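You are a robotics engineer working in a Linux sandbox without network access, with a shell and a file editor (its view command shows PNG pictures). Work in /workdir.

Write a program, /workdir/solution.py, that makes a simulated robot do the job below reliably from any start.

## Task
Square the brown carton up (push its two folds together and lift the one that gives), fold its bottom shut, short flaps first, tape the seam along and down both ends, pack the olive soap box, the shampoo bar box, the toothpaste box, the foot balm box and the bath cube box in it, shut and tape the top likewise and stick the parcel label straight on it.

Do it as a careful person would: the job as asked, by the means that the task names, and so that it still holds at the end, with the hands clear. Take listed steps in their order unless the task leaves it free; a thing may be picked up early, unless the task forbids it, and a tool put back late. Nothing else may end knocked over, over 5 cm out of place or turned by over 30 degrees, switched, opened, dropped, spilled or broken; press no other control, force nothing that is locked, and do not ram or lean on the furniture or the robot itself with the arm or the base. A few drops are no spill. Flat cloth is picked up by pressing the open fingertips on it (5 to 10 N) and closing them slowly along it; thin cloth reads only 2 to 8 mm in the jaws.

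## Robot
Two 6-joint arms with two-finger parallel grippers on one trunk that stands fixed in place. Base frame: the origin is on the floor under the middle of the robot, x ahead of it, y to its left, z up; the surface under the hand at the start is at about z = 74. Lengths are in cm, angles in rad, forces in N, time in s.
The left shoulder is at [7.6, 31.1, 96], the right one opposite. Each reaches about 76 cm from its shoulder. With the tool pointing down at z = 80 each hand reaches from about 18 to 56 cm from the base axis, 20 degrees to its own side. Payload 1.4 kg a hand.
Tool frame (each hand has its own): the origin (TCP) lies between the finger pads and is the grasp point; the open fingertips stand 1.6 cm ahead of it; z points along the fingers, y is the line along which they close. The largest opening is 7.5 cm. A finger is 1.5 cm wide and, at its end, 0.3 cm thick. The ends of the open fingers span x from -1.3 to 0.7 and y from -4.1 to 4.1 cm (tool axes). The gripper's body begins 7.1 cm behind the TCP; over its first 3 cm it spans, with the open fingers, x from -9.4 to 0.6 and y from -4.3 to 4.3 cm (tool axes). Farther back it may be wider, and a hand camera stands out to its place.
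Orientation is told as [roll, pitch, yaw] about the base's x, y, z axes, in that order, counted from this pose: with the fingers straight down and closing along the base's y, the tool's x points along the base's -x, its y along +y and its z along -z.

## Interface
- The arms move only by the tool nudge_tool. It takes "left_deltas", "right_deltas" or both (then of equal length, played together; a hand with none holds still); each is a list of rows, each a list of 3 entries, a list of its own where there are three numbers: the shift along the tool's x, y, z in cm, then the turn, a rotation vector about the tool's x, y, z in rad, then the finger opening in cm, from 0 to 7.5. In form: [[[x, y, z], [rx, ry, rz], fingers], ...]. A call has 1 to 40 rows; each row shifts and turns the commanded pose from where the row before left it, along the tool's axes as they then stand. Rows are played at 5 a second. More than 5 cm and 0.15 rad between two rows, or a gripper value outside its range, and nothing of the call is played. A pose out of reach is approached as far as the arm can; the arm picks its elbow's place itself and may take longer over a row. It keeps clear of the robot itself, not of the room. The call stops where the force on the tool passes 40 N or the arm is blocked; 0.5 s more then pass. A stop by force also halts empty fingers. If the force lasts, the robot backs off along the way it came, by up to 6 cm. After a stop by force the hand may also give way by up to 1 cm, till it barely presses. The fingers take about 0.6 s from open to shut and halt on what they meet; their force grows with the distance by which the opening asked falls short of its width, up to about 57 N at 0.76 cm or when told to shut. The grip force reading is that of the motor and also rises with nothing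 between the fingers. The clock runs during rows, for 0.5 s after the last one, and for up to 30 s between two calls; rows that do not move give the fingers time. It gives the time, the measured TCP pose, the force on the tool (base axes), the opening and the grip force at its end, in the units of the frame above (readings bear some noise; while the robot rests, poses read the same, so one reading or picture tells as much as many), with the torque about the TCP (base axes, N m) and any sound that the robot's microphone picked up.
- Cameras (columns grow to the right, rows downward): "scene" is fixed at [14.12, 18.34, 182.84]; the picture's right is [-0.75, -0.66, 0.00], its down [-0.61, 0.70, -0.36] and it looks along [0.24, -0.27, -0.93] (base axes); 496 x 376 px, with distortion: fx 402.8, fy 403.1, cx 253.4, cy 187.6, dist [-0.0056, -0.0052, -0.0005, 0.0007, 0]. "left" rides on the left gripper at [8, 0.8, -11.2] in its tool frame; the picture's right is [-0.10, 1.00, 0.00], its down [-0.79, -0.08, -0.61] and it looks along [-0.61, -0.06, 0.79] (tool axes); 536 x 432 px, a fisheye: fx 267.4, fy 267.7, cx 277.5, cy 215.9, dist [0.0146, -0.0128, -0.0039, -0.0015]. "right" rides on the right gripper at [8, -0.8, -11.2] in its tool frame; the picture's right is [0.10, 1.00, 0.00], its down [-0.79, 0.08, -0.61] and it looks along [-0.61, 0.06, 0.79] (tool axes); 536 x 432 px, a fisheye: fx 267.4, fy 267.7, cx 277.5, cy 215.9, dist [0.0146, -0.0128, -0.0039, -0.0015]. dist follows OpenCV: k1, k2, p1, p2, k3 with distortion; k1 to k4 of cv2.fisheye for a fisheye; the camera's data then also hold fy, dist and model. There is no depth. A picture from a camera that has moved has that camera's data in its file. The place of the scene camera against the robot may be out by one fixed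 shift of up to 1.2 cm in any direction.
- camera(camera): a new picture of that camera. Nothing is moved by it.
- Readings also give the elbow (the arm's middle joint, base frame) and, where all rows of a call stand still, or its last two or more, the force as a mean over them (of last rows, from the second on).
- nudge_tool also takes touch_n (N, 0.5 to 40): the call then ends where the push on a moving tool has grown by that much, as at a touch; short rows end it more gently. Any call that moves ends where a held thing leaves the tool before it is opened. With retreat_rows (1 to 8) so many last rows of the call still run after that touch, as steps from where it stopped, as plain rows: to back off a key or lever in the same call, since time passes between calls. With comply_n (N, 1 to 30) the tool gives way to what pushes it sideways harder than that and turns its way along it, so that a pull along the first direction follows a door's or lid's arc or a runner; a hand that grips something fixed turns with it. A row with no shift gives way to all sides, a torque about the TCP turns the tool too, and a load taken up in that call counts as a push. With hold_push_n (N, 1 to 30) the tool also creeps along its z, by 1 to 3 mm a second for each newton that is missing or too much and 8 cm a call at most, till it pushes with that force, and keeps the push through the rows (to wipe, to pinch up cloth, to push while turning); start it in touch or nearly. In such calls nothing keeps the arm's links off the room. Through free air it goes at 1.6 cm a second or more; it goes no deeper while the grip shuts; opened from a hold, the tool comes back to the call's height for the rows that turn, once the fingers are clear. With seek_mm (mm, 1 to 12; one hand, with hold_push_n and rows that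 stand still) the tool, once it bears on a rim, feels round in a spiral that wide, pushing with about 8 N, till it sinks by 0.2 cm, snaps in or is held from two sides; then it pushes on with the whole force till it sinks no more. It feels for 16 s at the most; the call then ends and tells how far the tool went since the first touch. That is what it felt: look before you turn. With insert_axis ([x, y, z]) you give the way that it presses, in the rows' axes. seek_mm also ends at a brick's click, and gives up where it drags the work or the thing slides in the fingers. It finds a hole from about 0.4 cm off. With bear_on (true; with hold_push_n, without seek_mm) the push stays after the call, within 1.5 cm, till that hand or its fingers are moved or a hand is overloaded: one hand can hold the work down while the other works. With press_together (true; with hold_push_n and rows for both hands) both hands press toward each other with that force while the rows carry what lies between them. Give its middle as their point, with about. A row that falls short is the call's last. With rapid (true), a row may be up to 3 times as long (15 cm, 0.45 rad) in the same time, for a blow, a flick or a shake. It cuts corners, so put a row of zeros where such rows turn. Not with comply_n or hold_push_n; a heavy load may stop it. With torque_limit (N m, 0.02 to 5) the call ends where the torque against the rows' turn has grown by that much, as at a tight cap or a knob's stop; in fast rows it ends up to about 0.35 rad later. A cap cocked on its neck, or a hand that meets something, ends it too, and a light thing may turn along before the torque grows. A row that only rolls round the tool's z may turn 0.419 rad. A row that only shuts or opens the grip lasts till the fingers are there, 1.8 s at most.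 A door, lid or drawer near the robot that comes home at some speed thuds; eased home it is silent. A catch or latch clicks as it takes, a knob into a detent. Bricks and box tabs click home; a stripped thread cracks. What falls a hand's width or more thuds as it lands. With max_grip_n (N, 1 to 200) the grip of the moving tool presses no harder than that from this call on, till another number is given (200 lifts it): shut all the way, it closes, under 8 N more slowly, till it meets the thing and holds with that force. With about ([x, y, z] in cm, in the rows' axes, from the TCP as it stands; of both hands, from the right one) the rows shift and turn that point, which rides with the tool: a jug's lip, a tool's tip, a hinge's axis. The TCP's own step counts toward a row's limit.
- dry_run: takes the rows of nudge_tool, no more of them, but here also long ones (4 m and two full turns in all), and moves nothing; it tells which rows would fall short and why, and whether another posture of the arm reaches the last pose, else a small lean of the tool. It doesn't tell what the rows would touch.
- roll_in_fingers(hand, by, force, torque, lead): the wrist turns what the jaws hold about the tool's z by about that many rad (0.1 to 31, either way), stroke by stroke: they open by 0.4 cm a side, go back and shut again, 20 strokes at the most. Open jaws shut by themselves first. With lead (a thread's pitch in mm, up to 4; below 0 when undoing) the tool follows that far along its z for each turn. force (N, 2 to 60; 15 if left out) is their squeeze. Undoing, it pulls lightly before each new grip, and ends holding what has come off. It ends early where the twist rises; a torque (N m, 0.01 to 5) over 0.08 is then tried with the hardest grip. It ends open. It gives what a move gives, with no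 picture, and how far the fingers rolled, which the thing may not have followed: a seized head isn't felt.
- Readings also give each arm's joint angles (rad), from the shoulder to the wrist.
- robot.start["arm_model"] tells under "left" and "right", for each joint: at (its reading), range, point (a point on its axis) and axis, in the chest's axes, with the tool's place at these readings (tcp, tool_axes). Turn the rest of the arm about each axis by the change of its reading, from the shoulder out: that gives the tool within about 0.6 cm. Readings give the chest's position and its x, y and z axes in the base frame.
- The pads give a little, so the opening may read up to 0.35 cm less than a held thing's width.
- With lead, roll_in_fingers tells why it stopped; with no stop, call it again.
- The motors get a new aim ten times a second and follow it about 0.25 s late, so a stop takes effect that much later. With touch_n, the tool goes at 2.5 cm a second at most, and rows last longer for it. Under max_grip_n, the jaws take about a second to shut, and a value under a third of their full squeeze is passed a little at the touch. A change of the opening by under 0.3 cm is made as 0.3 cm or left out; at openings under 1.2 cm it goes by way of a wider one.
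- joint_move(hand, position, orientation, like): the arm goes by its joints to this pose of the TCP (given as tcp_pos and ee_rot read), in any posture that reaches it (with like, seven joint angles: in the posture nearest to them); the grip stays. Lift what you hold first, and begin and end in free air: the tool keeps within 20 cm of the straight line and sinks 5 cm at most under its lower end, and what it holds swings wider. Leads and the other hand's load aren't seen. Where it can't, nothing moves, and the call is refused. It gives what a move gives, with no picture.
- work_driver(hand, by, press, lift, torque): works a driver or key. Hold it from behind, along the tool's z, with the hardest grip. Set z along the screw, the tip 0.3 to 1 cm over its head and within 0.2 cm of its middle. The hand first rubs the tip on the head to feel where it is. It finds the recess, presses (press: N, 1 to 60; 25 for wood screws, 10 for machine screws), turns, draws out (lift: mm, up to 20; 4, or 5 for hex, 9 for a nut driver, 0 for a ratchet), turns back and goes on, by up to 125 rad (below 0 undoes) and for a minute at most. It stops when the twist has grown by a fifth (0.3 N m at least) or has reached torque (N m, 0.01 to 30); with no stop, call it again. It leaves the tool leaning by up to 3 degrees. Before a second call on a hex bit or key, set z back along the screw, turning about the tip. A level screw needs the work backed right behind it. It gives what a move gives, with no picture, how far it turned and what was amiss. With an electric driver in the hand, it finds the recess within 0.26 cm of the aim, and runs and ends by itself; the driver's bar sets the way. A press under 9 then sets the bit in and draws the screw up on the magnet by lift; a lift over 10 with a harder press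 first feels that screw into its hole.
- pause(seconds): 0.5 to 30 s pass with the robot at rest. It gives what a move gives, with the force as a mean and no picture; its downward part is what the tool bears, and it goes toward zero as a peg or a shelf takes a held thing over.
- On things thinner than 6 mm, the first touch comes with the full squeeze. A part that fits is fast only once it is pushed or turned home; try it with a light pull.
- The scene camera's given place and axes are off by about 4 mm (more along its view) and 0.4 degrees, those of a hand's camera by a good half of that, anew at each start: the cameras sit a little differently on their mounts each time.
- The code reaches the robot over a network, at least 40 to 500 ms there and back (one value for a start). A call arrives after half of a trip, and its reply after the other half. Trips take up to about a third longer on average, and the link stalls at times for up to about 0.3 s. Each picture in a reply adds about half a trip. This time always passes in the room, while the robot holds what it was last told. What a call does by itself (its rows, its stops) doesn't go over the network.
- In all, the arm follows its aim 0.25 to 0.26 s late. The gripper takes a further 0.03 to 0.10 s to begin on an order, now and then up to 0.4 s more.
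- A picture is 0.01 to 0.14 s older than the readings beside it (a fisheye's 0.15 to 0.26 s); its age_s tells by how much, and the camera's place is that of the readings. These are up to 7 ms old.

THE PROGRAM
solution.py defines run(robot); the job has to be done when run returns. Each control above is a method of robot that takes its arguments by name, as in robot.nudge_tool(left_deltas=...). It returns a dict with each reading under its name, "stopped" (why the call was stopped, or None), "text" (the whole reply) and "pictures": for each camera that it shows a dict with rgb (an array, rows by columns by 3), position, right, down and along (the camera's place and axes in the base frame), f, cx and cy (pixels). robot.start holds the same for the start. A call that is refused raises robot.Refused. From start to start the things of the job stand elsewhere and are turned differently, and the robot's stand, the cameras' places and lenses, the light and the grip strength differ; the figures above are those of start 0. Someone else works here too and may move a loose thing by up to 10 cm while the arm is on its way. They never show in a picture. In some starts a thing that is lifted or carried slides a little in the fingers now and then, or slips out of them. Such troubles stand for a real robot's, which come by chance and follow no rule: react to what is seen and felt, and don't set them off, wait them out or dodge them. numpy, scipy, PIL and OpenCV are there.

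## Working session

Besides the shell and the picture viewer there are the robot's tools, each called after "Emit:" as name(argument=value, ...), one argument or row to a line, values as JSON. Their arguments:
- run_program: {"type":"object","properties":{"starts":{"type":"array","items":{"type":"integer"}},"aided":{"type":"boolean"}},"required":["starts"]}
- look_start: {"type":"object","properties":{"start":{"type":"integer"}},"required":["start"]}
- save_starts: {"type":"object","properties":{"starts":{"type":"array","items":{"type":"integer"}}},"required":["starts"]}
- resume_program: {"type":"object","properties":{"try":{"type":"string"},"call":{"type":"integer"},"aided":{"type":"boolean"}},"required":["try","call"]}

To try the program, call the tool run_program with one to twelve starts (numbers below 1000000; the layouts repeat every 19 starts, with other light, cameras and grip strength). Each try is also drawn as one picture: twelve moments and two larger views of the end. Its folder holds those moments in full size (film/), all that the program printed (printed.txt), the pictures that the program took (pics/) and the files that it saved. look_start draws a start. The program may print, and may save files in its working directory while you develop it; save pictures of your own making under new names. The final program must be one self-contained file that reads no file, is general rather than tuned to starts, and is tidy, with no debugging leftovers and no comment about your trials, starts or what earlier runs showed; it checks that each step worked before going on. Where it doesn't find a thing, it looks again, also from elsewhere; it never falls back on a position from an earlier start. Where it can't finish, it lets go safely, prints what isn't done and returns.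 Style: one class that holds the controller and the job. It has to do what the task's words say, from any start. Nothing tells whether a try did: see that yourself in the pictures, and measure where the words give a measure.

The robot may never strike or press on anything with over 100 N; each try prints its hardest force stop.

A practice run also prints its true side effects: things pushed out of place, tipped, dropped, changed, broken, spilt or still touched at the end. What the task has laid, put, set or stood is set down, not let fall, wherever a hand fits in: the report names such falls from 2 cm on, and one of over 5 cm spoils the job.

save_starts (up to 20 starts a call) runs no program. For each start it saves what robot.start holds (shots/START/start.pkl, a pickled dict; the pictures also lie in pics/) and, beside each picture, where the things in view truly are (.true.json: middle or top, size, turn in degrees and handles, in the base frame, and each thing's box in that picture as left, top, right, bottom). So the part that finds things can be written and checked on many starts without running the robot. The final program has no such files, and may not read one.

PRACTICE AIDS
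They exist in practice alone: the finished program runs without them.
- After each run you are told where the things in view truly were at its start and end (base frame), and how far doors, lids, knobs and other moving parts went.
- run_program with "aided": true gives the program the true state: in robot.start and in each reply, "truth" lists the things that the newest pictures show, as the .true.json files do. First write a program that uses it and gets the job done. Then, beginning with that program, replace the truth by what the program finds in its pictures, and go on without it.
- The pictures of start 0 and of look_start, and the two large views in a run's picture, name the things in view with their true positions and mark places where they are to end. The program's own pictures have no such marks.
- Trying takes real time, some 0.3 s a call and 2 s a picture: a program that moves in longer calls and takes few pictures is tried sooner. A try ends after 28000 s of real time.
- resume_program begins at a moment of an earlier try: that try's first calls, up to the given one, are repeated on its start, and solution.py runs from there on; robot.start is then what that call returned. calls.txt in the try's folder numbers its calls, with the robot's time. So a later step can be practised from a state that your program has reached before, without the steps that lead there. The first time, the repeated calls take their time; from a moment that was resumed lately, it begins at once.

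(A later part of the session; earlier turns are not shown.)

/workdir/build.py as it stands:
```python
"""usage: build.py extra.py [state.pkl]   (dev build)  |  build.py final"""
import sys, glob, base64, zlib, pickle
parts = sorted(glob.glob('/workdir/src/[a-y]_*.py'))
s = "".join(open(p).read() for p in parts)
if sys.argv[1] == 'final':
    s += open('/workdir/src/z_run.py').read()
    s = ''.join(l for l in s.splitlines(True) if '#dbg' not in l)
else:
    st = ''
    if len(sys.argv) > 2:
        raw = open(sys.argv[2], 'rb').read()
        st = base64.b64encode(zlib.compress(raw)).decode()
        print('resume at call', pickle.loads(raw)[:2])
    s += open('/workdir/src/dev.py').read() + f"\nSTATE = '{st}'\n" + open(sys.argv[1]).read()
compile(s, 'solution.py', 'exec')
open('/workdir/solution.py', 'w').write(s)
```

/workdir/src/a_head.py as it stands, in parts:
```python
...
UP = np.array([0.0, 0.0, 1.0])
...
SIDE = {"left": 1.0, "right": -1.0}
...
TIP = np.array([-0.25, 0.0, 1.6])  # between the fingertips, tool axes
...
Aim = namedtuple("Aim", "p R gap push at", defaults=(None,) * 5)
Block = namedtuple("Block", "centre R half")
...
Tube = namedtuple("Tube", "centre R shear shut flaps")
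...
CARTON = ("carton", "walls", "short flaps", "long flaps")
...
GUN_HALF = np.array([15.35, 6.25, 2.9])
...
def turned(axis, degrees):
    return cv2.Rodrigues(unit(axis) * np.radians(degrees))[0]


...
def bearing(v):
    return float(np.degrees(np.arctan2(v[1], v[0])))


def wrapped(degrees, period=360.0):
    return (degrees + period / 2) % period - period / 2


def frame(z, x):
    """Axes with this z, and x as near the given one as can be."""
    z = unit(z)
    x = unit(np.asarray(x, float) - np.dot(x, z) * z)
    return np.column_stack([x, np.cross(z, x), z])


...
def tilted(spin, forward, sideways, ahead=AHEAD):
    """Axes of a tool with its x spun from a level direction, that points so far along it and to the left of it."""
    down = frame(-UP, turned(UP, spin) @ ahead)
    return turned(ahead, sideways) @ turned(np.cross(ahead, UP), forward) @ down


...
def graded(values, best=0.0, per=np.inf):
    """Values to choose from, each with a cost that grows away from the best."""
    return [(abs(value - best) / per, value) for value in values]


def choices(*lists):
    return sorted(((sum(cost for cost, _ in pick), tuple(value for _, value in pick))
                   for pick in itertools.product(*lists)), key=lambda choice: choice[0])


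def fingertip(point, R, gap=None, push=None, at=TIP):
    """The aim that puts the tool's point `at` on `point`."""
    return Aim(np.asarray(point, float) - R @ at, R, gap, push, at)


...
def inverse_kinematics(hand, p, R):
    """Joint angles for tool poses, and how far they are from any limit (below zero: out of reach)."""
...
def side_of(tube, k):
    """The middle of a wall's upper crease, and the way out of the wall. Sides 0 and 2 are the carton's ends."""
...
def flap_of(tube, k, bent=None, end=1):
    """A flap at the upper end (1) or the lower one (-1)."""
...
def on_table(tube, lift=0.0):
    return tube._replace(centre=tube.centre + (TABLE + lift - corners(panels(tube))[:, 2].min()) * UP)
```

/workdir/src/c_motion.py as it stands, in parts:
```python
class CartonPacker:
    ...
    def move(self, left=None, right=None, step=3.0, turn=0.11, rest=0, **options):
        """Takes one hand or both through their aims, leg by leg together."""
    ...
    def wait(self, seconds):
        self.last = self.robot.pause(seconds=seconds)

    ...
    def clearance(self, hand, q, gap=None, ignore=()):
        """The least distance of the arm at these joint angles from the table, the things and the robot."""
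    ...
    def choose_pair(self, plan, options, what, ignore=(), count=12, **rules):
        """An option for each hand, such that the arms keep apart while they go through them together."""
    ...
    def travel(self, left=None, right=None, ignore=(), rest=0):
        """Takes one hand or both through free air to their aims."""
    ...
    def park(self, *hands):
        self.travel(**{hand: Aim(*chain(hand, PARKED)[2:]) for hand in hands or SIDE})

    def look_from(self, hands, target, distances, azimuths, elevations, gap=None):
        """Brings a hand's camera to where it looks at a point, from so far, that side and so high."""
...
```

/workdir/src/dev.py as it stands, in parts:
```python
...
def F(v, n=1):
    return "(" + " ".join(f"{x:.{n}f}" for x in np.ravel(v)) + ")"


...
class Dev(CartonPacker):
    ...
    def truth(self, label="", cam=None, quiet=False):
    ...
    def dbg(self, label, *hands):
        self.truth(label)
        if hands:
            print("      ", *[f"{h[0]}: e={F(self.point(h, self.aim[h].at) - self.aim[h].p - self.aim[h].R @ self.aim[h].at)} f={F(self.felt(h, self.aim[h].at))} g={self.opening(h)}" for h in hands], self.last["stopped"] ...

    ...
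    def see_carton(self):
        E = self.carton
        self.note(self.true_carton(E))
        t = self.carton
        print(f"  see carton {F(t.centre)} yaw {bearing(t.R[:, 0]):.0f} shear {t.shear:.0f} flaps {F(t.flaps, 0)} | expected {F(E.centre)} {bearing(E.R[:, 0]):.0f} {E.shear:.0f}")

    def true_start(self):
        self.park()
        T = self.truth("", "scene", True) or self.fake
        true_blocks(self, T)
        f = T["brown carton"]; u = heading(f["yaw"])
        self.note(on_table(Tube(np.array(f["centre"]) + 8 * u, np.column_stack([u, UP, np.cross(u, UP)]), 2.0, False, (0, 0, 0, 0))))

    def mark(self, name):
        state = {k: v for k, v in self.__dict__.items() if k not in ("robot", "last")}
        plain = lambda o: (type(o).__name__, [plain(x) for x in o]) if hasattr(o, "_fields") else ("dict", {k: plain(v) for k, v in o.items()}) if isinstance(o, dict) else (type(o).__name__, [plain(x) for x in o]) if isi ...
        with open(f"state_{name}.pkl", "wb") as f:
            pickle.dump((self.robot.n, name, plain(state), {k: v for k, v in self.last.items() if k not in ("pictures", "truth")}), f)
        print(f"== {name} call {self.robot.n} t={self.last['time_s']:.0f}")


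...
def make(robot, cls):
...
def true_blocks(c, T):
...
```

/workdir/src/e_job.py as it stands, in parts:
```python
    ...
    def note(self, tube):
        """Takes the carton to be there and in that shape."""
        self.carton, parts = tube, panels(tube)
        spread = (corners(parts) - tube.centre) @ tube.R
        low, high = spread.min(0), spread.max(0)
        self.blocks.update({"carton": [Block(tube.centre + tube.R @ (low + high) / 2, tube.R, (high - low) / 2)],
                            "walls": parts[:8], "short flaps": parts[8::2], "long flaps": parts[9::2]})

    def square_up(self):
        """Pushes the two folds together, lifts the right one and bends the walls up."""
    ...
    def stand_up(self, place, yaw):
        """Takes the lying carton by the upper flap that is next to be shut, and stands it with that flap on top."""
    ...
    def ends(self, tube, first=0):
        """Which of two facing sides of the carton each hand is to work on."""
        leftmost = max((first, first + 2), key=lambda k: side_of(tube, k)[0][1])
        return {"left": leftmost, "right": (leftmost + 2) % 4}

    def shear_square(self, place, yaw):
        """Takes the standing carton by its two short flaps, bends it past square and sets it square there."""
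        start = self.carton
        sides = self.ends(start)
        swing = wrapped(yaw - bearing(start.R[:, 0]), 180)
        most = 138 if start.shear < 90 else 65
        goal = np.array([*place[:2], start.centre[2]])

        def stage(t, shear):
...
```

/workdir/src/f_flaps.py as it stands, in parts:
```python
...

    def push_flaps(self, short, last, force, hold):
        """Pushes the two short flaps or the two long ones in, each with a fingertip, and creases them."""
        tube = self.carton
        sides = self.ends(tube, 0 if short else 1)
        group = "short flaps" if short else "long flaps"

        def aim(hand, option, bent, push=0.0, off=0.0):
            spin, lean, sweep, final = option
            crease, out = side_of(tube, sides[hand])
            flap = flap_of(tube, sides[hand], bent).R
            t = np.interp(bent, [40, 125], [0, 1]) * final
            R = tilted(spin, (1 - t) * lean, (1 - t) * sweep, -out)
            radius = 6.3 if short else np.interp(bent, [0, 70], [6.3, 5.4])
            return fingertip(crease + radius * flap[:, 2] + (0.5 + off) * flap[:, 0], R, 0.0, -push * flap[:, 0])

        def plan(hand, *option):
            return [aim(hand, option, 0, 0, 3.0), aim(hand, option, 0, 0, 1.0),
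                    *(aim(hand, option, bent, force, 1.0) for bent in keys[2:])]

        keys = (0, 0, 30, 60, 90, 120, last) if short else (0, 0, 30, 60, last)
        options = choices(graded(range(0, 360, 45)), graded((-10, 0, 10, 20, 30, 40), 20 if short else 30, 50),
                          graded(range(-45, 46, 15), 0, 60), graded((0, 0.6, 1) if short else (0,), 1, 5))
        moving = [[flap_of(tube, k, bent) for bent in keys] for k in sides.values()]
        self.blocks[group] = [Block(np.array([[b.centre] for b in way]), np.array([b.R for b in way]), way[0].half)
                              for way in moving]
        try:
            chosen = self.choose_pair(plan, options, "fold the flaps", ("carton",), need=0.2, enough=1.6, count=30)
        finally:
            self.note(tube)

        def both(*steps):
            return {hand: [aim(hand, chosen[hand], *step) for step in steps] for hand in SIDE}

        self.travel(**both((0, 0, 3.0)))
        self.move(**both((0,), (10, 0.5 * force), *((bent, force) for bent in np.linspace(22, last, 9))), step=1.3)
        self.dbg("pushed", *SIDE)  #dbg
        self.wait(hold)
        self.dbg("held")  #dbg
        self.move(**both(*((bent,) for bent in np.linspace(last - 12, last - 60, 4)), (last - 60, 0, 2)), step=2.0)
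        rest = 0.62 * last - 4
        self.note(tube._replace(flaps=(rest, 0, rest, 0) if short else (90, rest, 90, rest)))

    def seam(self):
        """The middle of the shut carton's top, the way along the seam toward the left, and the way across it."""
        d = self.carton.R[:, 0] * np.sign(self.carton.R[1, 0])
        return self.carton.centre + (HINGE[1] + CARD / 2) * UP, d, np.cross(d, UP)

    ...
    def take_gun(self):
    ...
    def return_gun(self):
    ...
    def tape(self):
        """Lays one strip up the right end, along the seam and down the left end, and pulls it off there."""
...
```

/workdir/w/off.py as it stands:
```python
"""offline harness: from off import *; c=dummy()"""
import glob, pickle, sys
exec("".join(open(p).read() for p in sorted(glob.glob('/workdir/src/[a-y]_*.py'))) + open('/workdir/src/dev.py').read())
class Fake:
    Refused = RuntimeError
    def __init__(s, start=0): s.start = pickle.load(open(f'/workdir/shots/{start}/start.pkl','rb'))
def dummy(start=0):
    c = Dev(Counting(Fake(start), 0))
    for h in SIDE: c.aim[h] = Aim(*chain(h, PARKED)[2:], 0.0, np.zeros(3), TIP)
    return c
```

```bash
cd /workdir; head -40 runs/056_start17/printed.txt; ls runs/056_start17 runs/056_start17/film
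```

```text
  T7 pop wall=2  ([44.1, -6.8, 75.1], -89.0, 5) 
   span (38.8 38.5)
  T13 pop wall=15  ([44.0, -6.3, 74.2], -89.0, 0) 
   span (39.2 36.6)
  T16 up wall=98  ([43.8, -7.2, 74.4], -89.0, 1) 
  see carton (43.9 -13.1 79.8) yaw -89 shear 43 flaps (0 0 0 0) | expected (44.0 -11.6 80.5) -90 50
== lying call 19 t=42
   choose stand the carton up [(np.float64(-1.79), 'left', (7, -45, 30, 1, 70.0)), (np.float64(-2.01), 'right', (7, -15, 30, -1, 70.0))]
  T22 gripped wall=15 bbf=-10 ftf=3 ([42.5, -3.8, 77.5], -89.0, 16) 
       l: e=(0.0 -0.1 0.4) f=(0.7 -0.6 -0.9) g=0.29 
  T23 turned wall=35 ftf=2 ([32.2, -9.2, 87.2], -19.0, 90) 
       l: e=(-0.1 0.1 -0.2) f=(0.5 -0.4 0.1) g=0.29 
  T24 down wall=38 bbf=-1 ltf=-1 ([32.9, -10.6, 87.1], -19.0, 90) 
       l: e=(0.4 -0.4 1.4) f=(1.4 -0.7 -2.8) g=0.29 
  see carton (40.5 -7.8 87.1) yaw -19 shear 38 flaps (-0 -1 0 0) | expected (41.0 -7.0 87.1) -19 43
== stood call 27 t=62
   pair square the carton -1.43 {'left': (-1, 0, 10), 'right': (-1, 40, 0)} ['(0.22 5.14)', '(0.21 5.23)']
  T30 gripped wall=36 bbf=-1 lbf=-10 ltf=-1 rbf=2 ([33.4, -11.4, 87.3], -16.0, 91) 
       l: e=(-0.2 0.5 -0.1) f=(0.4 -0.4 -0.1) g=0.26 r: e=(0.1 -0.1 -0.4) f=(-0.9 -0.1 1.2) g=0.26 
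  T31 most wall=134 bbf=-1 fbf=-1 lbf=-13 ltf=-1 rbf=3 ([41.3, -15.1, 88.2], -44.0, 91) 
       l: e=(0.2 0.2 0.5) f=(-0.7 -0.4 -1.8) g=0.26 r: e=(0.5 0.1 0.8) f=(-0.6 0.9 -2.0) g=0.28 
  T32 held wall=134 bbf=-1 fbf=-1 lbf=-13 ltf=-1 rbf=3 ([41.3, -15.1, 88.2], -44.0, 91) 
  T33 back wall=90 bbf=-1 fbf=-1 lbf=-12 ltf=-1 rbf=1 ([37.4, -13.4, 87.3], -30.0, 90) 
       l: e=(0.1 0.7 0.2) f=(0.0 -1.1 -0.7) g=0.26 r: e=(-0.1 0.5 -0.1) f=(-0.3 -1.9 0.6) g=0.26 
  see carton (40.7 -5.9 87.1) yaw -30 shear 90 flaps (1 -1 -1 -1) | expected (41.0 -7.0 87.1) -31 90
== square call 36 t=91
   pair fold the flaps -3.58 {'left': (180, 30, 0, 0), 'right': (90, 0, -30, 0)} ['(0.67 0.48)', '(0.20 0.41)']
  T38 pushed wall=87 fbf=5 lbf=145 ltf=-1 rbf=132 ([36.4, -12.7, 87.1], -30.0, 90) 
       l: e=(0.7 -0.1 0.4) f=(-3.3 1.4 -2.7) g=0.0 r: e=(0.3 0.3 2.6) f=(6.2 1.7 -10.8) g=0.0 
  T39 held wall=87 fbf=5 lbf=145 ltf=-1 rbf=134 ([36.4, -12.7, 87.1], -30.0, 90) 
  see carton (40.7 -5.7 87.1) yaw -30 shear 88 flaps (81 -1 87 1) | expected (40.7 -5.9 87.1) -30 90
== shorts call 41 t=118
   pair fold the flaps -1.47 {'left': (270, 30, 30, 0), 'right': (90, 30, 0, 0)} ['(0.50 0.95)', '(0.59 1.10)']
  T43 pushed wall=92 bbf=-9 btf=6 fbf=-1 lbf=86 ltf=-1 rbf=80 ([33.4, -8.6, 87.1], -66.0, 90) 
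       l: e=(-0.2 0.7 -1.8) f=(-0.8 0.1 -5.0) g=0.0 r: e=(1.1 -0.5 2.0) f=(2.2 6.9 -16.7) g=0.0 
  T44 held wall=91 bbf=-9 btf=6 fbf=-1 lbf=86 ltf=-1 rbf=80 ([33.4, -8.6, 87.1], -66.0, 90) 
  see carton (40.2 -5.6 87.1) yaw -67 shear 90 flaps (80 -2 86 -0) | expected (40.7 -5.7 87.1) -30 88
== longs call 46 t=132
Traceback (most recent call last):
runs/056_start17:
calls.txt
film
film.png
pics
printed.txt
solution.py
state_longs.pkl
state_lying.pkl
state_shorts.pkl
state_square.pkl
state_stood.pkl

runs/056_start17/film:
00_0s.png
01_9s.png
02_22s.png
03_38s.png
04_48s.png
05_62s.png
06_68s.png
07_86s.png
08_100s.png
09_116s.png
10_126s.png
11_137s.png
```

View /workdir/runs/056_start17/film.png

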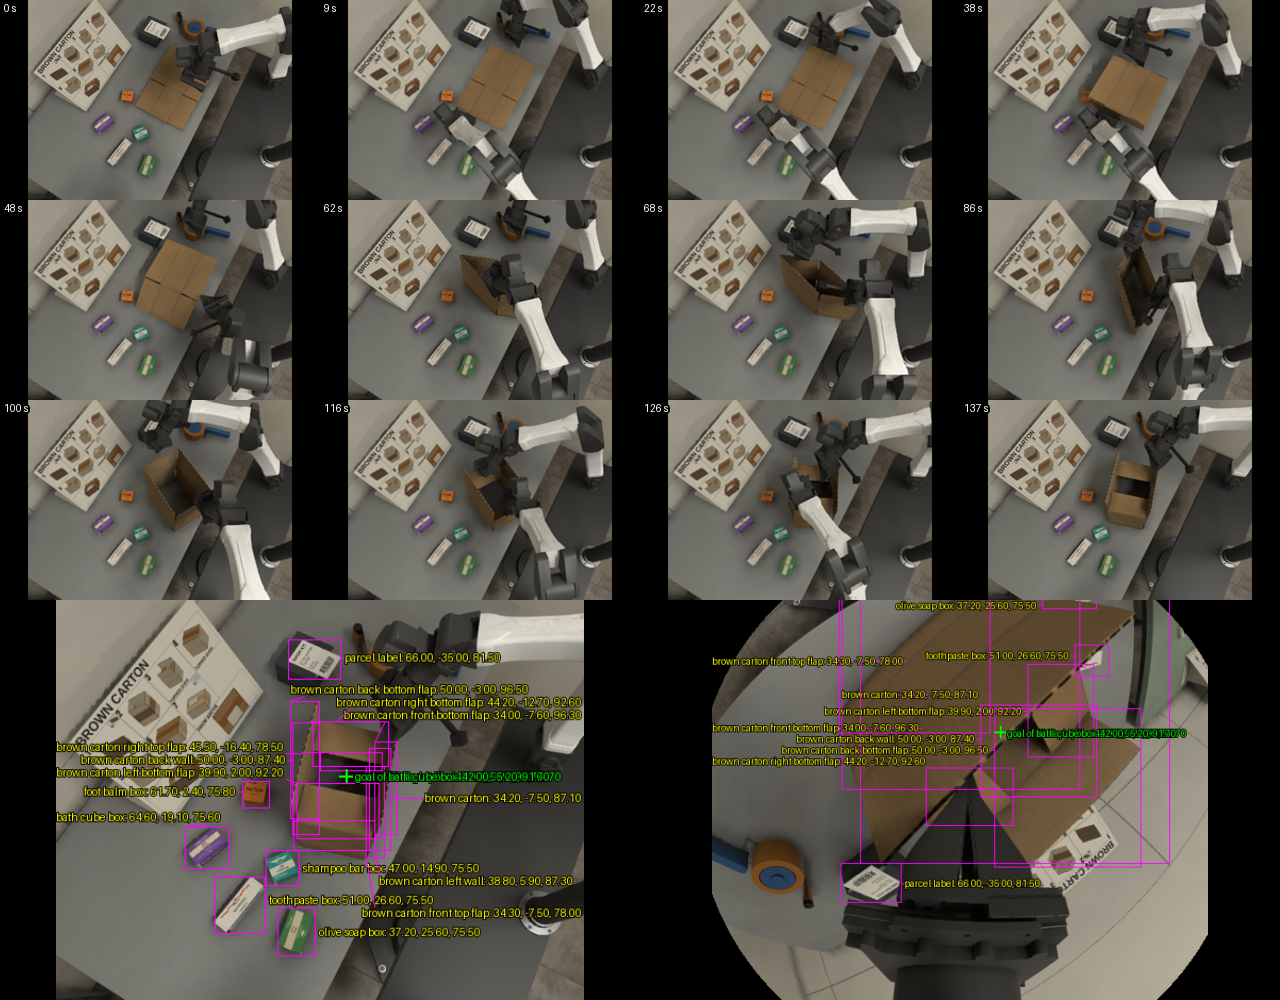

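```bash
cd /workdir; python3 - <<'EOF'
p='src/f_flaps.py'; s=open(p).read()
a=s.index("    def push_flaps"); b=s.index("    def seam(self)")
s=s[:a]+'''    def push_flaps(self, short, last, force, hold):
        """Pushes the two short flaps or the two long ones in, each with a fingertip, and creases them."""
        tube = self.carton
        sides = self.ends(tube, 0 if short else 1)

        def aim(hand, option, bent, push=0.0, off=0.0):
            spin, lean, sweep = option
            crease, out = side_of(tube, sides[hand])
            flap = flap_of(tube, sides[hand], bent).R
            R = tilted(spin, min(lean, 174 - bent), sweep * np.interp(bent, [60, 130], [1, 0.3]), -out)
            radius = 6.3 if short else np.interp(bent, [0, 70], [6.3, 5.4])
            return fingertip(crease + radius * flap[:, 2] + (0.5 + off) * flap[:, 0], R, 0.0, -push * flap[:, 0])

        keys = (0, 30, 60, 90, 120, last) if short else (0, 30, 60, last)

        def plan(hand, *option):
            return [aim(hand, option, 0, 0, 3.0), *(aim(hand, option, bent, force) for bent in keys)]

        options = choices(graded(range(0, 360, 15), 180, 300), graded(range(0, 51, 10), 40, 50),
                          graded(range(-45, 46, 15), 0, 60))
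        moving = [[flap_of(tube, k, bent) for bent in (0, *keys)] for k in sides.values()]
        self.blocks["short flaps" if short else "long flaps"] = [
            Block(np.array([[b.centre - 2.0 * b.R[:, 0]] for b in way]), np.array([b.R for b in way]), way[0].half)
            for way in moving]
        try:
            chosen = self.choose_pair(plan, options, "fold the flaps", ("carton",), need=1.0, enough=2.2, count=30)
        finally:
            self.note(tube)

        def both(*steps):
            return {hand: [aim(hand, chosen[hand], *step) for step in steps] for hand in SIDE}

        self.travel(**{hand: aim(hand, chosen[hand], 0, 0, 3.0) for hand in SIDE})
        self.move(**both((0,), (10, 0.5 * force), *((bent, force) for bent in np.linspace(22, last, 9))), step=1.3)
        self.dbg("pushed", *SIDE)  #dbg
        self.wait(hold)
        self.dbg("held")  #dbg
        self.move(**both(*((bent,) for bent in np.linspace(last - 12, last - 60, 4)), (last - 60, 0, 2)), step=2.0)
        rest = 0.62 * last - 4
        self.note(tube._replace(flaps=(rest, 0, rest, 0) if short else (90, rest, 90, rest)))

'''+s[b:]
open(p,'w').write(s)
EOF
cat > w/s9.py <<'EOF'
from off import *
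c=dummy(); c.blocks={"robot":c.blocks["robot"]}
class Stop(Exception): pass
def stop(**k): raise Stop
c.travel=stop
for x,y,yaw in [(41,-3,-90),(38,-3,-90),(44,-3,-90),(41,-7,-90),(41,-7,-75),(41,-7,-60),(41,-7,-45),(38,-7,-31)]:
    c.note(on_table(Tube(np.array([x,y,0.]),turned(UP,yaw),90,False,(0,0,0,0))))
    print(x,y,yaw,end="")
    try: c.push_flaps(True,156,4.0,10)
    except Stop: pass
    except Trouble as e: print(e)
EOF
cd w; time python3 s9.py
```

```text
41 -3 -90there is no way to fold the flaps
38 -3 -90there is no way to fold the flaps
44 -3 -90there is no way to fold the flaps
41 -7 -90there is no way to fold the flaps
41 -7 -75there is no way to fold the flaps
41 -7 -60there is no way to fold the flaps
41 -7 -45there is no way to fold the flaps
38 -7 -31there is no way to fold the flaps
real	0m48.157s
user	0m47.890s
sys	0m0.115s
```

```bash
cd /workdir; cat > w/s9.py <<'EOF'
from off import *
c=dummy(); c.blocks={"robot":c.blocks["robot"]}
class Stop(Exception): pass
def spy(plan,options,what,ignore=(),**k):
    for h in SIDE:
        res=[]
        for cost,o in options:
            if abs(o[2])>15 or o[0]%45: continue
            aims=plan(h,*o); q,m=inverse_kinematics(h,np.array([a.p for a in aims]),np.array([a.R for a in aims]))
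            if m.min()>0.03:
                cl=c.clearance(h,q,0.0,(*ignore,"arm"))
                res.append((cl.min(),o,m,cl,c.clearance(h,q,0.0,(*ignore,"arm","walls"))))
        res.sort(key=lambda r:-r[4].min())
        print(h,len(res))
        for r in res[:6]: print(h,r[1],F(r[2],2),F(r[3],1),F(r[4],1))
    raise Stop
c.choose_pair=spy
for x,y,yaw in [(41,-3,-90)]:
    c.note(on_table(Tube(np.array([x,y,0.]),turned(UP,yaw),90,False,(0,0,0,0))))
    print(x,y,yaw)
    try: c.push_flaps(True,156,4.0,10)
    except Stop: pass
EOF
cd w; time python3 s9.py
```

```text
41 -3 -90
left 59
left (180, 40, 0) (0.39 0.44 0.52 0.63 0.71 0.70 0.62) (4.8 1.8 2.2 2.3 1.9 1.6 0.2) (4.8 1.8 2.2 2.3 1.9 1.6 1.5)
left (180, 30, 0) (0.30 0.33 0.37 0.47 0.59 0.71 0.62) (4.5 1.6 2.1 2.4 2.1 1.7 0.2) (4.5 1.6 2.1 2.4 2.1 1.7 1.5)
left (180, 50, 0) (0.47 0.55 0.57 0.59 0.60 0.60 0.62) (4.9 1.9 2.3 2.2 1.8 0.7 0.2) (4.9 1.9 2.3 2.2 1.8 1.5 1.5)
left (180, 40, 15) (0.71 0.73 0.75 0.77 0.76 0.73 0.73) (4.8 1.8 2.1 1.8 1.5 1.6 0.2) (4.8 1.8 2.1 1.8 1.5 1.6 1.5)
left (180, 30, 15) (0.65 0.68 0.72 0.81 0.83 0.81 0.73) (4.4 1.5 2.0 2.1 1.6 1.7 0.2) (4.4 1.5 2.0 2.1 1.6 1.7 1.5)
left (180, 50, 15) (0.58 0.61 0.64 0.67 0.66 0.63 0.73) (4.9 1.9 2.3 2.0 1.6 0.6 0.2) (4.9 1.9 2.3 2.0 1.6 1.5 1.5)
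right 58
right (180, 40, 0) (0.25 0.32 0.41 0.55 0.68 0.68 0.64) (4.8 1.8 2.2 2.3 1.9 1.6 0.2) (4.8 1.8 2.2 2.3 1.9 1.6 1.5)
right (180, 30, 0) (0.22 0.26 0.33 0.43 0.56 0.68 0.64) (4.5 1.6 2.1 2.4 2.1 1.7 0.2) (4.5 1.6 2.1 2.4 2.1 1.7 1.5)
right (180, 50, 0) (0.25 0.36 0.50 0.55 0.56 0.55 0.64) (4.9 1.9 2.3 2.2 1.8 0.7 0.2) (4.9 1.9 2.3 2.2 1.8 1.5 1.5)
right (180, 40, -15) (0.59 0.67 0.71 0.73 0.72 0.70 0.75) (4.8 1.8 2.1 1.8 1.5 1.6 0.2) (4.8 1.8 2.1 1.8 1.5 1.6 1.5)
right (180, 30, -15) (0.57 0.61 0.68 0.78 0.81 0.79 0.75) (4.4 1.5 2.0 2.1 1.6 1.7 0.2) (4.4 1.5 2.0 2.1 1.6 1.7 1.5)
right (180, 50, -15) (0.50 0.55 0.58 0.61 0.60 0.58 0.75) (4.9 1.9 2.3 2.0 1.6 0.6 0.2) (4.9 1.9 2.3 2.0 1.6 1.5 1.5)
real	0m1.255s
user	0m1.369s
sys	0m0.067s
```

```bash
cd /workdir; python3 - <<'EOF'
p='src/f_flaps.py'; s=open(p).read()
s=s.replace("min(lean, 174 - bent)","min(lean, 171 - bent)")
s=s.replace("""            return fingertip(crease + radius * flap[:, 2] + (0.5 + off) * flap[:, 0], R, 0.0, -push * flap[:, 0])
""","""            edge = TIP + np.array([0.75, 0.3, 0.0]) * np.clip(-5 * flap[:, 0] @ R, -1, 1)
            return fingertip(crease + radius * flap[:, 2] + (0.2 + off) * flap[:, 0], R, 0.0, -push * flap[:, 0], edge)
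""")
s=s.replace('"fold the flaps", ("carton",), need=1.0, enough=2.2, count=30)','"fold the flaps", ("carton", "walls"), need=1.0, enough=2.0, count=20)')
s=s.replace("graded(range(0, 360, 15), 180, 300)","graded(range(90, 271, 15), 180, 300)")
open(p,'w').write(s)
EOF
cat > w/s9.py <<'EOF'
from off import *
c=dummy(); c.blocks={"robot":c.blocks["robot"]}
class Stop(Exception): pass
def stop(**k): raise Stop
c.travel=stop
for short,last,f in ((True,156,4),(False,88,9)):
  for z in (0,1):
    for x,y,yaw in [(41,-3,-90),(41,-7,-75),(41,-7,-60),(41,-7,-45),(40,-7,-31)]:
        c.note(on_table(Tube(np.array([x,y,0.]),turned(UP,yaw),90,bool(z),(0,0,0,0) if short else (90,0,90,0))))
        print(x,y,yaw,z,end="")
        try: c.push_flaps(short,last,f,10)
        except Stop: pass
        except Trouble as e: print(e)
EOF
cd w; time python3 s9.py
```

```text
41 -3 -90 0   pair fold the flaps -0.32 {'left': (180, 40, 0), 'right': (180, 40, 0)} ['(0.40 1.97)', '(0.26 1.97)']
41 -7 -75 0   pair fold the flaps -0.69 {'left': (180, 40, 0), 'right': (180, 30, -15)} ['(0.55 1.97)', '(0.23 1.78)']
41 -7 -60 0   pair fold the flaps -1.68 {'left': (180, 40, 0), 'right': (150, 30, -30)} ['(0.61 1.97)', '(0.33 1.00)']
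41 -7 -45 0there is no way to fold the flaps
40 -7 -31 0there is no way to fold the flaps
41 -3 -90 1   pair fold the flaps -0.32 {'left': (180, 40, 0), 'right': (180, 40, 0)} ['(0.64 1.97)', '(0.56 1.97)']
41 -7 -75 1   pair fold the flaps -0.69 {'left': (180, 40, 0), 'right': (180, 30, -15)} ['(0.75 1.97)', '(0.23 1.78)']
41 -7 -60 1   pair fold the flaps -1.3 {'left': (180, 40, 0), 'right': (165, 30, -15)} ['(0.77 1.97)', '(0.21 1.38)']
41 -7 -45 1   pair fold the flaps -2.14 {'left': (180, 40, 0), 'right': (150, 30, -30)} ['(0.72 1.97)', '(0.13 1.00)']
40 -7 -31 1there is no way to fold the flaps
41 -3 -90 0there is no way to fold the flaps
41 -7 -75 0   pair fold the flaps -3.43 {'left': (270, 0, 45), 'right': (105, 40, 0)} ['(0.15 1.15)', '(0.33 2.11)']
41 -7 -60 0   pair fold the flaps -1.74 {'left': (240, 20, 45), 'right': (90, 40, 0)} ['(0.26 1.82)', '(0.51 2.09)']
41 -7 -45 0   pair fold the flaps -1.0 {'left': (210, 40, 45), 'right': (135, 40, 0)} ['(0.37 2.12)', '(0.83 2.10)']
40 -7 -31 0   pair fold the flaps -0.65 {'left': (180, 40, 30), 'right': (135, 40, 0)} ['(0.29 2.09)', '(0.73 2.10)']
41 -3 -90 1   pair fold the flaps -3.41 {'left': (270, 0, 45), 'right': (270, 40, 0)} ['(0.15 1.15)', '(0.64 2.09)']
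41 -7 -75 1   pair fold the flaps -2.25 {'left': (255, 10, 45), 'right': (270, 40, 0)} ['(0.26 1.73)', '(0.61 2.09)']
41 -7 -60 1   pair fold the flaps -1.31 {'left': (225, 30, 45), 'right': (120, 40, 0)} ['(0.33 1.98)', '(0.47 2.10)']
41 -7 -45 1   pair fold the flaps -0.8 {'left': (210, 40, 30), 'right': (120, 40, 0)} ['(0.29 2.11)', '(0.56 2.10)']
40 -7 -31 1   pair fold the flaps -0.45 {'left': (180, 40, 15), 'right': (120, 40, 0)} ['(0.30 2.09)', '(0.72 2.10)']
real	0m25.102s
user	0m25.117s
sys	0m0.086s
```

```bash
cd /workdir; python3 - <<'EOF'
p='src/e_job.py'; s=open(p).read()
a=s.index("    def shear_square")
s=s[:a]+'''    def lead_by_flaps(self, short, *legs):
        """Takes the standing carton by two facing flaps through stages, and rests after each leg but the last."""
        start, sides = self.carton, self.ends(self.carton, 0 if short else 1)
        stages = [tube for leg in legs for tube in leg]

        def plan(hand, side, sweep, bend, offset):
            def grasp(tube, gap, back=0.0):
                crease, (out, along, up) = side_of(tube, sides[hand])[0], flap_of(tube, sides[hand], -bend).R.T
                R = turned(along, 1.4 * back * (bend > 0)) @ turned(out, sweep) @ frame(-up, side * along)
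                return Aim(crease + offset * along + 5.8 * up - bend * 0.1 * (gap > 0) * out + back * UP, R, gap)

            return [grasp(start, 4.5, 4.8), grasp(start, 4.5), *(grasp(tube, 0.0) for tube in stages),
                    grasp(stages[-1], 3.2), grasp(stages[-1], 3.2, 4.8)]

        options = choices(graded((1, -1)), graded(range(-50, 51, 10), 0, 60), graded((0, 5, 10, 15), 0, 20),
                          graded((0,) if short else (-7, -3.5, 0, 3.5, 7), 0, 30))
        chosen = self.choose_pair(plan, options, "take the carton by its flaps", CARTON)
        aims = {hand: iter(plan(hand, *chosen[hand])) for hand in SIDE}

        def following(count):
            return {hand: list(itertools.islice(aims[hand], count)) for hand in SIDE}

        self.travel(**following(1))
        self.move(**following(1), step=2.0)
        self.move(**{hand: self.aim[hand]._replace(gap=0.0) for hand in SIDE}, rest=4, max_grip_n=45)
        self.dbg("gripped", *SIDE)  #dbg
        for leg in legs:
            self.move(**following(len(leg)), step=2.0, turn=0.08)
            self.dbg("led", *SIDE)  #dbg
            if leg is not legs[-1]:
                self.wait(10)
        self.move(**following(1), rest=2)
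        self.move(**following(1), step=2.0)
        self.note(stages[-1])

    def on_the_way(self, place, yaw, t, shear):
        """The standing carton, so far on its way to a place."""
        start = self.carton
        return start._replace(centre=(1 - t) * start.centre + t * np.array([*place, start.centre[2]]), shear=shear,
                              R=turned(UP, t * wrapped(yaw - bearing(start.R[:, 0]), 180)) @ start.R)

    def shear_square(self, place, yaw):
        """Bends the standing carton past square, so that it stays square, and sets it there."""
        shear = self.carton.shear
        most = 138 if shear < 90 else 65
        past = [self.on_the_way(place, yaw - 0.35 * (angle - 90), 1, angle) for angle in np.linspace(90, most, 3)]
        self.lead_by_flaps(True, [self.on_the_way(place, yaw, 0.5, (shear + 90) / 2), *past], past[1::-1])

    def swing_round(self, place, yaw):
        self.lead_by_flaps(False, [self.on_the_way(place, yaw, t, 90.0) for t in (0.25, 0.5, 0.75, 1)])
'''
open(p,'w').write(s)
EOF
cat > w/e33.py <<'EOF'

FOLD, TAPE = (np.array([41.0, -4.0]), -90), (np.array([40.5, -7.0]), -31)
def run(robot):
    c, stage = make(robot, Dev)
    steps = ["lying", "stood", "square", "shorts", "swung", "longs", "gun", "taped", "back"]
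    todo = steps[steps.index(stage) + 1 if stage else 0:]
    c.blocks.setdefault("gun", [Block(np.array([47.6, -48.2, 76.9]), np.eye(3), GUN_HALF)]) if stage not in ("gun", "taped") else 0
    for step in todo:
        if step == "lying":
            c.true_start()
            c.square_up(); c.see_carton()
        if step == "stood":
            c.stand_up(FOLD[0], FOLD[1] + 12); c.see_carton()
        if step == "square":
            c.shear_square(*FOLD); c.see_carton()
        if step == "shorts":
            c.push_flaps(True, 158, 4.5, 12); c.see_carton()
        if step == "swung":
            c.swing_round(*TAPE); c.see_carton()
        if step == "longs":
            c.push_flaps(False, 88, 9.0, 3); c.see_carton()
        if step == "gun":
            c.park(); T = c.truth("", "scene"); true_blocks(c, T); c.take_gun(); c.see_carton()
        if step == "taped":
            c.tape(); c.park("left")
        if step == "back":
            c.return_gun(); c.park(); c.see_carton(); c.look_from(["left"], c.carton.centre + 12 * c.seam()[1], (30, 36), (100, 110, 120, 90), (25, 35, 45)); c.truth("", "left")
        c.mark(step)
EOF
python3 build.py w/e33.py && time python3 w/dry.py | grep -v "^     "; grep -h -A8 '"blue tape gun' shots/17/pics/*.true.json | tr -d '\n ' | head -c 600
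```

```text
   span (39.0 36.8)
  see carton (44.0 -12.1 80.5) yaw -90 shear 50 flaps (0 0 0 0) | expected (44.0 -12.1 80.5) -90 50
== lying
   choose stand the carton up [(np.float64(-1.24), 'left', (3.5, -45, 30, 1, 12.0))]
  see carton (41.0 -4.0 87.1) yaw -78 shear 50 flaps (0 0 0 0) | expected (41.0 -4.0 87.1) -78 50
== stood
   pair take the carton by its flaps -1.0 {'left': (1, -30, 0, 0), 'right': (-1, 30, 0, 0)} ['(0.30 5.54)', '(0.33 5.63)']
  see carton (41.0 -4.0 87.1) yaw -90 shear 90 flaps (0 0 0 0) | expected (41.0 -4.0 87.1) -90 90
== square
   pair fold the flaps -0.97 {'left': (180, 40, 0), 'right': (180, 40, 0)} ['(0.42 1.97)', '(0.24 1.79)']
  see carton (41.0 -4.0 87.1) yaw -90 shear 90 flaps (94 0 94 0) | expected (41.0 -4.0 87.1) -90 90
== shorts
   pair take the carton by its flaps -3.21 {'left': (1, -50, 0, 7), 'right': (1, 10, 15, 0)} ['(0.18 5.66)', '(0.03 4.29)']
  see carton (40.5 -7.0 87.1) yaw -31 shear 90 flaps (94 0 94 0) | expected (40.5 -7.0 87.1) -31 90
== swung
   pair fold the flaps -0.65 {'left': (180, 40, 30), 'right': (135, 40, 0)} ['(0.29 2.09)', '(0.73 2.10)']
  see carton (40.5 -7.0 87.1) yaw -31 shear 90 flaps (90 51 90 51) | expected (40.5 -7.0 87.1) -31 90
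== longs
   choose take the tape gun [(-2.4, 'right', (36,))]
  see carton (40.5 -7.0 87.1) yaw -31 shear 90 flaps (90 51 90 51) | expected (40.5 -7.0 87.1) -31 90
== gun
   steady [((-0.44999999999999996, (0, 315, 45, 30)), np.float64(2.2477434560225946))]
   choose hold the flaps down [(-0.0, 'left', (30,))]
== taped
  see carton (40.5 -7.0 87.1) yaw -31 shear 90 flaps (90 90 90 90) | expected (40.5 -7.0 87.1) -31 90
   choose look at a thing [(-0.0, 'left', (30, 100, 25, 0))]
== back
calls 77 time 173
real	0m8.929s
user	0m8.694s
sys	0m0.184s
```

```bash
cd /workdir; python3 build.py w/e33.py runs/056_start17/state_lying.pkl
```

```text
resume at call (19, 'lying')
```

Emit:
resume_program(
  try="056_start17",
  call=19,
  aided=true,
)

```text
start 17: the program crashed; ended at 236 s after 76 calls; force stops 0; side effects: kit carton is still touched; picture: runs/057_start17/film.png
truly, at the start (base frame, cm): brown carton middle [44.0, -7.0, 74.2], turned -90.0 degrees; olive soap box middle [37.2, 25.6, 75.5], turned -82.0 degrees; brown carton inside top [39.5, -7.0, 82.3], turned -90.0 degrees; shampoo bar box middle [47.0, 14.9, 75.5], turned 52.0 degrees; toothpaste box middle [51.0, 26.6, 75.5], turned 82.0 degrees; foot balm box middle [61.7, 2.4, 75.8], turned -160.0 degrees; bath cube box middle [64.6, 19.1, 75.6], turned -110.0 degrees; parcel label middle [66.0, -35.0, 81.5], turned -90.0 degrees; brown carton front bottom flap middle [34.9, -7.0, 74.2], turned to 0.0 degrees (shut 90.0, open 0.0); brown carton left bottom flap middle [35.3, -3.5, 74.8], turned to 0.0 degrees (shut 90.0, open 0.0); brown carton back bottom flap middle [34.9, -23.0, 75.1], turned to 0.0 degrees (shut 90.0, open 0.0); brown carton left wall middle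 [44.0, -3.5, 74.8], turned to 2.0 degrees (shut 90.0, open 0.0); brown carton back wall middle [44.0, -23.0, 75.1], turned to 178.0 degrees (shut 90.0, open 0.0); brown carton front top flap middle [53.1, -7.0, 74.2], turned to 0.0 degrees (shut 90.0, open 0.0); brown carton left top flap middle [52.7, -3.5, 74.8], turned to 0.0 degrees (shut 90.0, open 0.0); brown carton back top flap middle [53.1, -23.0, 75.1], turned to 0.0 degrees (shut 90.0, open 0.0)
truly, at the end (base frame, cm): brown carton middle [16.3, 25.2, 85.4], turned -89.0 degrees; olive soap box middle [37.5, 25.7, 75.5], turned -86.0 degrees; brown carton inside top [23.7, 25.3, 91.2], turned -89.0 degrees; shampoo bar box middle [47.0, 14.9, 75.5], turned 52.0 degrees; toothpaste box middle [51.0, 26.6, 75.5], turned 82.0 degrees; foot balm box middle [61.7, 2.4, 75.8], turned -160.0 degrees; bath cube box middle [64.6, 19.1, 75.6], turned -110.0 degrees; parcel label middle [66.0, -35.0, 81.5], turned -90.0 degrees; brown carton left wall middle [24.3, 36.7, 86.7], turned to 87.6 degrees (shut 90.0, open 0.0); brown carton left bottom flap middle [23.5, 32.6, 90.7], turned to 98.8 degrees (shut 90.0, open 0.0); brown carton front bottom flap middle [18.3, 25.3, 93.4], turned to 52.9 degrees (shut 90.0, open 0.0); brown carton back bottom flap middle [28.1, 24.7, 95.0], turned to 53.1 degrees (shut 90.0, open 0.0); brown carton left top flap middle [25.7, 36.6, 78.1], turned to 1.6 degrees (shut 90.0, open 0.0); brown carton back wall middle [32.5, 24.8, 88.1], turned to 92.4 degrees (shut 90.0, open 0.0)
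truly, parts that move: brown carton front bottom flap turns from 90 (shut) to 0 (open) degrees: 0 at the start, -5.1 to 90.7 on the way, 52.9 at the end; brown carton left bottom flap turns from 90 (shut) to 0 (open) degrees: 0 at the start, -1.2 to 163.1 on the way, 98.8 at the end; brown carton back bottom flap turns from 90 (shut) to 0 (open) degrees: 0 at the start, -10.3 to 90.8 on the way, 53.1 at the end; brown carton left wall turns from 90 (shut) to 0 (open) degrees: 2 at the start, 2 to 130.9 on the way, 87.6 at the end; brown carton back wall turns from 90 (shut) to 0 (open) degrees: 178 at the start, 49.1 to 178 on the way, 92.4 at the end; brown carton front top flap turns from 90 (shut) to 0 (open) degrees: 0 at the start, -0.2 to 7.4 on the way, 1.3 at the end; brown carton left top flap turns from 90 (shut) to 0 (open) degrees: 0 at the start, -1.4 to 12.7 on the way, 1.6 at the end; brown carton back top flap turns from 90 (shut) to 0 (open) degrees: 0 at the start, -0.7 to 1.8 on the way, 1.5 at the end
0 2.0) wall=92 bbf=53 btf=1 fbf=46 ftf=1 rbf=100 ([21.3, -0.9, 93.2], -52.0, 93) 
       roller (5.1 -4.4 6.2) f (-2.2 2.4 -9.6)  []
  T76 (13.0 -1.5 50.0 -5.0 1.0) wall=92 bbf=53 btf=1 fbf=47 ftf=1 rbf=100 ([21.5, -0.6, 92.0], -56.0, 90) 
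       roller (5.0 -5.0 5.3) f (-6.5 4.5 -10.7)  []
  T77 (13.0 -5.6 50.0 -5.0 1.0) wall=92 bbf=53 btf=1 fbf=57 ftf=1 ltf=13 rbf=100 ([22.0, -0.3, 89.8], -61.0, 83) 
       roller (3.6 -6.4 2.8) f (-9.7 6.4 -13.6)  []
  T78 (14.5 -5.6 40.0) wall=92 bbf=53 btf=1 fbf=53 ftf=1 ltf=12 rbf=100 ([22.1, 0.2, 89.9], -60.0, 84) 
       roller (5.3 -5.0 1.5) f (-6.6 10.2 -16.1)  []
  T79 (16.0 -4.7 30.0) wall=92 bbf=53 btf=1 fbf=53 ftf=1 ltf=11 rbf=100 ([22.2, 0.3, 90.1], -59.0, 84) 
       roller (6.1 -3.7 0.8) f (2.7 5.4 -11.3)  []
  T80 (18.0 -4.1 30.0) wall=92 bbf=53 btf=1 fbf=53 ftf=1 ltf=8 rbf=100 ([22.0, 0.4, 90.3], -60.0, 84) 
       roller (6.9 -4.3 1.5) f (5.1 3.7 -9.8)  []
  T81 (20.0 -3.5 30.0) wall=92 bbf=53 btf=1 fbf=53 ftf=1 ltf=5 rbf=100 ([21.7, 0.6, 90.7], -61.0, 85) 
       roller (8.0 -4.9 2.6) f (4.8 4.3 -10.7)  []
  T82 (22.0 -2.9 30.0) wall=92 bbf=53 btf=1 fbf=53 ftf=1 ltf=3 rbf=100 ([21.4, 0.9, 90.9], -63.0, 85) 
       roller (9.2 -5.4 3.5) f (5.2 3.9 -11.1)  []
  T83 (24.0 -2.3 30.0) wall=92 bbf=53 btf=1 fbf=53 ftf=1 ltf=3 rbf=100 ([20.8, 1.8, 90.8], -69.0, 84) 
       roller (10.8 -5.8 4.2) f (4.2 5.0 -11.3)  []
== taped call 85 t=214
  see carton (24.5 25.0 87.1) yaw -89 shear 88 flaps (90 53 99 53) | expected (41.2 -6.7 87.1) -32 88
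Traceback (most recent call last):
  File "solution.py", line 1054, in run
    c.return_gun(); c.park(); c.see_carton(); c.look_from(["left"], c.carton.centre + 12 * c.seam()[1], (30, 36), (100, 110, 120, 90), (25, 35, 45)); c.truth("", "left")
                                              ~~~~~~~~~~~^^^^^^^^^^^^^^^^^^^^^^^^^^^^^^^^^^^^^^^^^^^^^^^^^^^^^^^^^^^^^^^^^^^^^^^^^^^^^^^^^^^^^^^^^^^
  File "solution.py", line 547, in look_from
    hand, option = self.choose(hands, plan, options, "look at a thing", need=1.5, enough=3.5)
                   ~~~~~~~~~~~^^^^^^^^^^^^^^^^^^^^^^^^^^^^^^^^^^^^^^^^^^^^^^^^^^^^^^^^^^^^^^^
  File "solution.py", line 433, in choose
    raise Trouble(f"there is no way to {what}")
<run_path>.Trouble: there is no way to look at a thing
```

```bash
cd /workdir; head -62 runs/057_start17/printed.txt
```

```text
   choose stand the carton up [(np.float64(-1.5), 'left', (7, -45, 30, 1, 11.0)), (np.float64(-2.15), 'right', (3.5, 45, 30, 1, 11.0))]
  T22 gripped wall=14 bbf=-10 ftf=3 ([42.5, -3.7, 77.6], -89.0, 16) 
       l: e=(-0.0 -0.0 0.2) f=(0.7 -0.5 -0.7) g=0.29 
  T23 turned wall=34 bbf=1 ftf=2 ([37.3, 1.6, 87.5], -78.0, 85) 
       l: e=(0.6 -0.0 1.0) f=(-1.0 -0.8 -1.7) g=0.29 
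  T24 down wall=33 bbf=4 ftf=4 ([37.4, 1.6, 87.1], -77.0, 89) 
       l: e=(1.1 -0.4 1.7) f=(-1.3 -0.4 -2.3) g=0.29 
  see carton (44.2 -3.6 87.1) yaw -78 shear 34 flaps (-1 1 0 0) | expected (41.0 -4.0 87.1) -78 43
== stood call 27 t=61
   pair take the carton by its flaps -1.08 {'left': (1, -30, 0, 0), 'right': (-1, 20, 5, 0)} ['(0.30 5.54)', '(0.30 5.47)']
  T30 gripped wall=34 bbf=1 lbf=1 ltf=-1 rbf=-3 ([38.1, 1.7, 87.2], -76.0, 90) 
       l: e=(0.1 0.1 -0.2) f=(-0.3 0.2 0.8) g=0.26 r: e=(-0.1 -0.1 -0.0) f=(0.1 0.1 0.0) g=0.26 
  T31 led wall=131 bbf=1 lbf=-1 ltf=-1 ([34.4, -8.6, 87.2], -100.0, 90) 
       l: e=(-0.4 0.6 -0.0) f=(0.3 -1.1 -0.4) g=0.25 r: e=(1.1 -0.5 0.1) f=(-1.8 1.3 0.4) g=0.26 
  T33 led wall=90 bbf=1 lbf=-1 ltf=-1 rbf=-2 ([32.8, -4.7, 87.1], -88.0, 90) 
       l: e=(0.0 0.2 -0.2) f=(-0.3 -0.4 0.7) g=0.25 r: e=(0.1 -0.2 0.1) f=(-0.5 0.4 -0.2) g=0.26 
  see carton (41.0 -4.4 87.1) yaw -88 shear 89 flaps (-1 1 -1 0) | expected (41.0 -4.0 87.1) -90 90
== square call 36 t=88
   pair fold the flaps -1.05 {'left': (180, 40, 0), 'right': (165, 40, -15)} ['(0.46 1.97)', '(0.52 1.99)']
  T38 pushed wall=89 lbf=163 ltf=-1 rbf=165 rtf=1 ([32.9, -4.6, 87.1], -88.0, 90) 
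       l: e=(-0.2 1.2 -0.3) f=(-0.4 2.8 -0.7) g=0.0 r: e=(-0.2 -1.0 -0.3) f=(-0.2 -2.9 -0.6) g=0.0 
  T39 held wall=89 lbf=163 ltf=-1 rbf=165 rtf=1 ([32.9, -4.6, 87.1], -88.0, 90) 
  see carton (41.1 -4.4 87.1) yaw -88 shear 89 flaps (101 1 100 0) | expected (41.0 -4.4 87.1) -88 89
== shorts call 41 t=114
   pair take the carton by its flaps -2.74 {'left': (1, -50, 0, 7), 'right': (1, 10, 15, 0)} ['(0.24 5.98)', '(0.07 4.48)']
  T45 gripped wall=88 bbf=2 btf=1 fbf=-4 lbf=99 rbf=101 ([32.7, -4.8, 87.1], -88.0, 90) 
       l: e=(-0.0 0.0 -0.2) f=(0.1 0.1 0.3) g=0.28 r: e=(0.7 -0.2 1.4) f=(-0.5 -0.4 -5.1) g=0.0 
  T46 led wall=91 bbf=-1 fbf=-5 ftf=7 lbf=99 rbf=101 ([36.1, -14.3, 87.1], -31.0, 89) 
       l: e=(-0.2 0.3 -0.4) f=(1.2 -0.4 0.3) g=0.26 r: e=(0.9 1.4 1.3) f=(0.4 -2.0 -2.7) g=0.0 
  see carton (40.9 -6.9 87.1) yaw -31 shear 88 flaps (100 -2 99 -1) | expected (40.5 -7.0 87.1) -31 90
== swung call 49 t=130
   pair fold the flaps -0.7 {'left': (180, 40, 30), 'right': (120, 40, 0)} ['(0.28 2.09)', '(0.72 2.10)']
  T51 pushed wall=88 bbf=91 btf=2 fbf=91 lbf=99 rbf=100 ([36.5, -13.6, 87.1], -31.0, 90) 
       l: e=(0.2 0.6 -0.9) f=(-1.1 0.0 -7.1) g=0.0 r: e=(-1.1 -0.1 -0.2) f=(1.8 1.4 -10.1) g=0.0 
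  T52 held wall=88 bbf=91 btf=2 fbf=91 lbf=99 rbf=100 ([36.5, -13.6, 87.1], -31.0, 90) 
  see carton (41.2 -6.7 87.1) yaw -32 shear 88 flaps (100 51 99 51) | expected (40.9 -6.9 87.1) -31 88
== longs call 54 t=145
  T56  wall=0  ([36.6, -13.5, 87.1], -32.0, 90) 
   choose take the tape gun [(-2.4, 'right', (36,))]
  T60 gun wall=0  ([36.6, -13.5, 87.1], -32.0, 90) 
       r: e=(-0.0 0.2 0.1) f=(0.2 0.0 -0.0) g=2.18 
  see carton (41.2 -6.7 87.1) yaw -32 shear 88 flaps (100 51 99 51) | expected (41.2 -6.7 87.1) -32 88
== gun call 62 t=163
   steady [((-0.44999999999999996, (0, 315, 45, 30)), np.float64(2.247743456022241))]
   choose hold the flaps down [(-0.0, 'left', (30,))]
  T65 hold wall=88 bbf=90 fbf=90 lbf=99 ltf=-1 rbf=100 ([36.5, -13.6, 87.1], -31.0, 90) 
       l: e=(-0.6 0.9 -0.7) f=(0.4 -0.4 -15.5) g=5.55 
  T66 (-13.0 -5.6 -5.0 5.5) wall=88 bbf=90 fbf=90 lbf=99 ltf=-1 rbf=100 ([36.5, -13.6, 87.1], -31.0, 90) 
       roller (-11.6 -0.1 -5.5) f (4.6 -0.4 -0.1)  []
  T67 (-13.0 -0.8 -3.0 4.0 -1.0) wall=88 bbf=90 fbf=90 lbf=99 ltf=-1 rbf=100 ([36.5, -13.6, 87.1], -31.0, 90) 
       roller (-11.7 0.1 -0.8) f (3.1 -0.9 1.0)  ['heard: rip']
  T68 (-11.5 1.2 10.0 1.0 8.0) wall=88 bbf=90 fbf=90 lbf=99 ltf=-1 rbf=100 ([36.5, -13.6, 87.1], -31.0, 90) 
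       roller (-11.8 -3.3 -3.1) f (3.0 -0.9 0.5)  []
  T69 (-3.5 1.2 12.0 1.0 12.0) wall=89 bbf=91 fbf=91 lbf=99 ltf=-1 rbf=100 ([34.5, -13.7, 87.2], -38.0, 90) 
       roller (-9.9 -6.0 -3.3) f (8.9 0.3 -0.5)  []
  T72 steady wall=88 bbf=53 btf=-1 fbf=53 ftf=1 lbf=99 rbf=100 ([25.3, -6.0, 87.1], -44.0, 90) 
       l: e=(-1.1 3.5 -9.2) f=(0.5 1.7 0.5) g=0.0 
  T73 (8.5 1.2 40.0 0.0 9.0) wall=92 bbf=53 btf=1 fbf=46 ftf=1 rbf=100 ([23.0, -1.9, 91.0], -46.0, 90) 
       roller (3.5 -5.2 0.9) f (0.5 3.5 -10.8)  []
  T74 (10.5 1.2 47.0 -0.5 7.0) wall=92 bbf=53 btf=1 fbf=46 ftf=1 rbf=100 ([22.0, -1.3, 92.4], -49.0, 93) 
       roller (4.5 -4.4 3.8) f (-1.6 4.7 -12.0)  []
  T75 (12.8 0.3 50.0 -4.0 2.0) wall=92 bbf=53 btf=1 fbf=46 ftf=1 rbf=100 ([21.3, -0.9, 93.2], -52.0, 93) 
```

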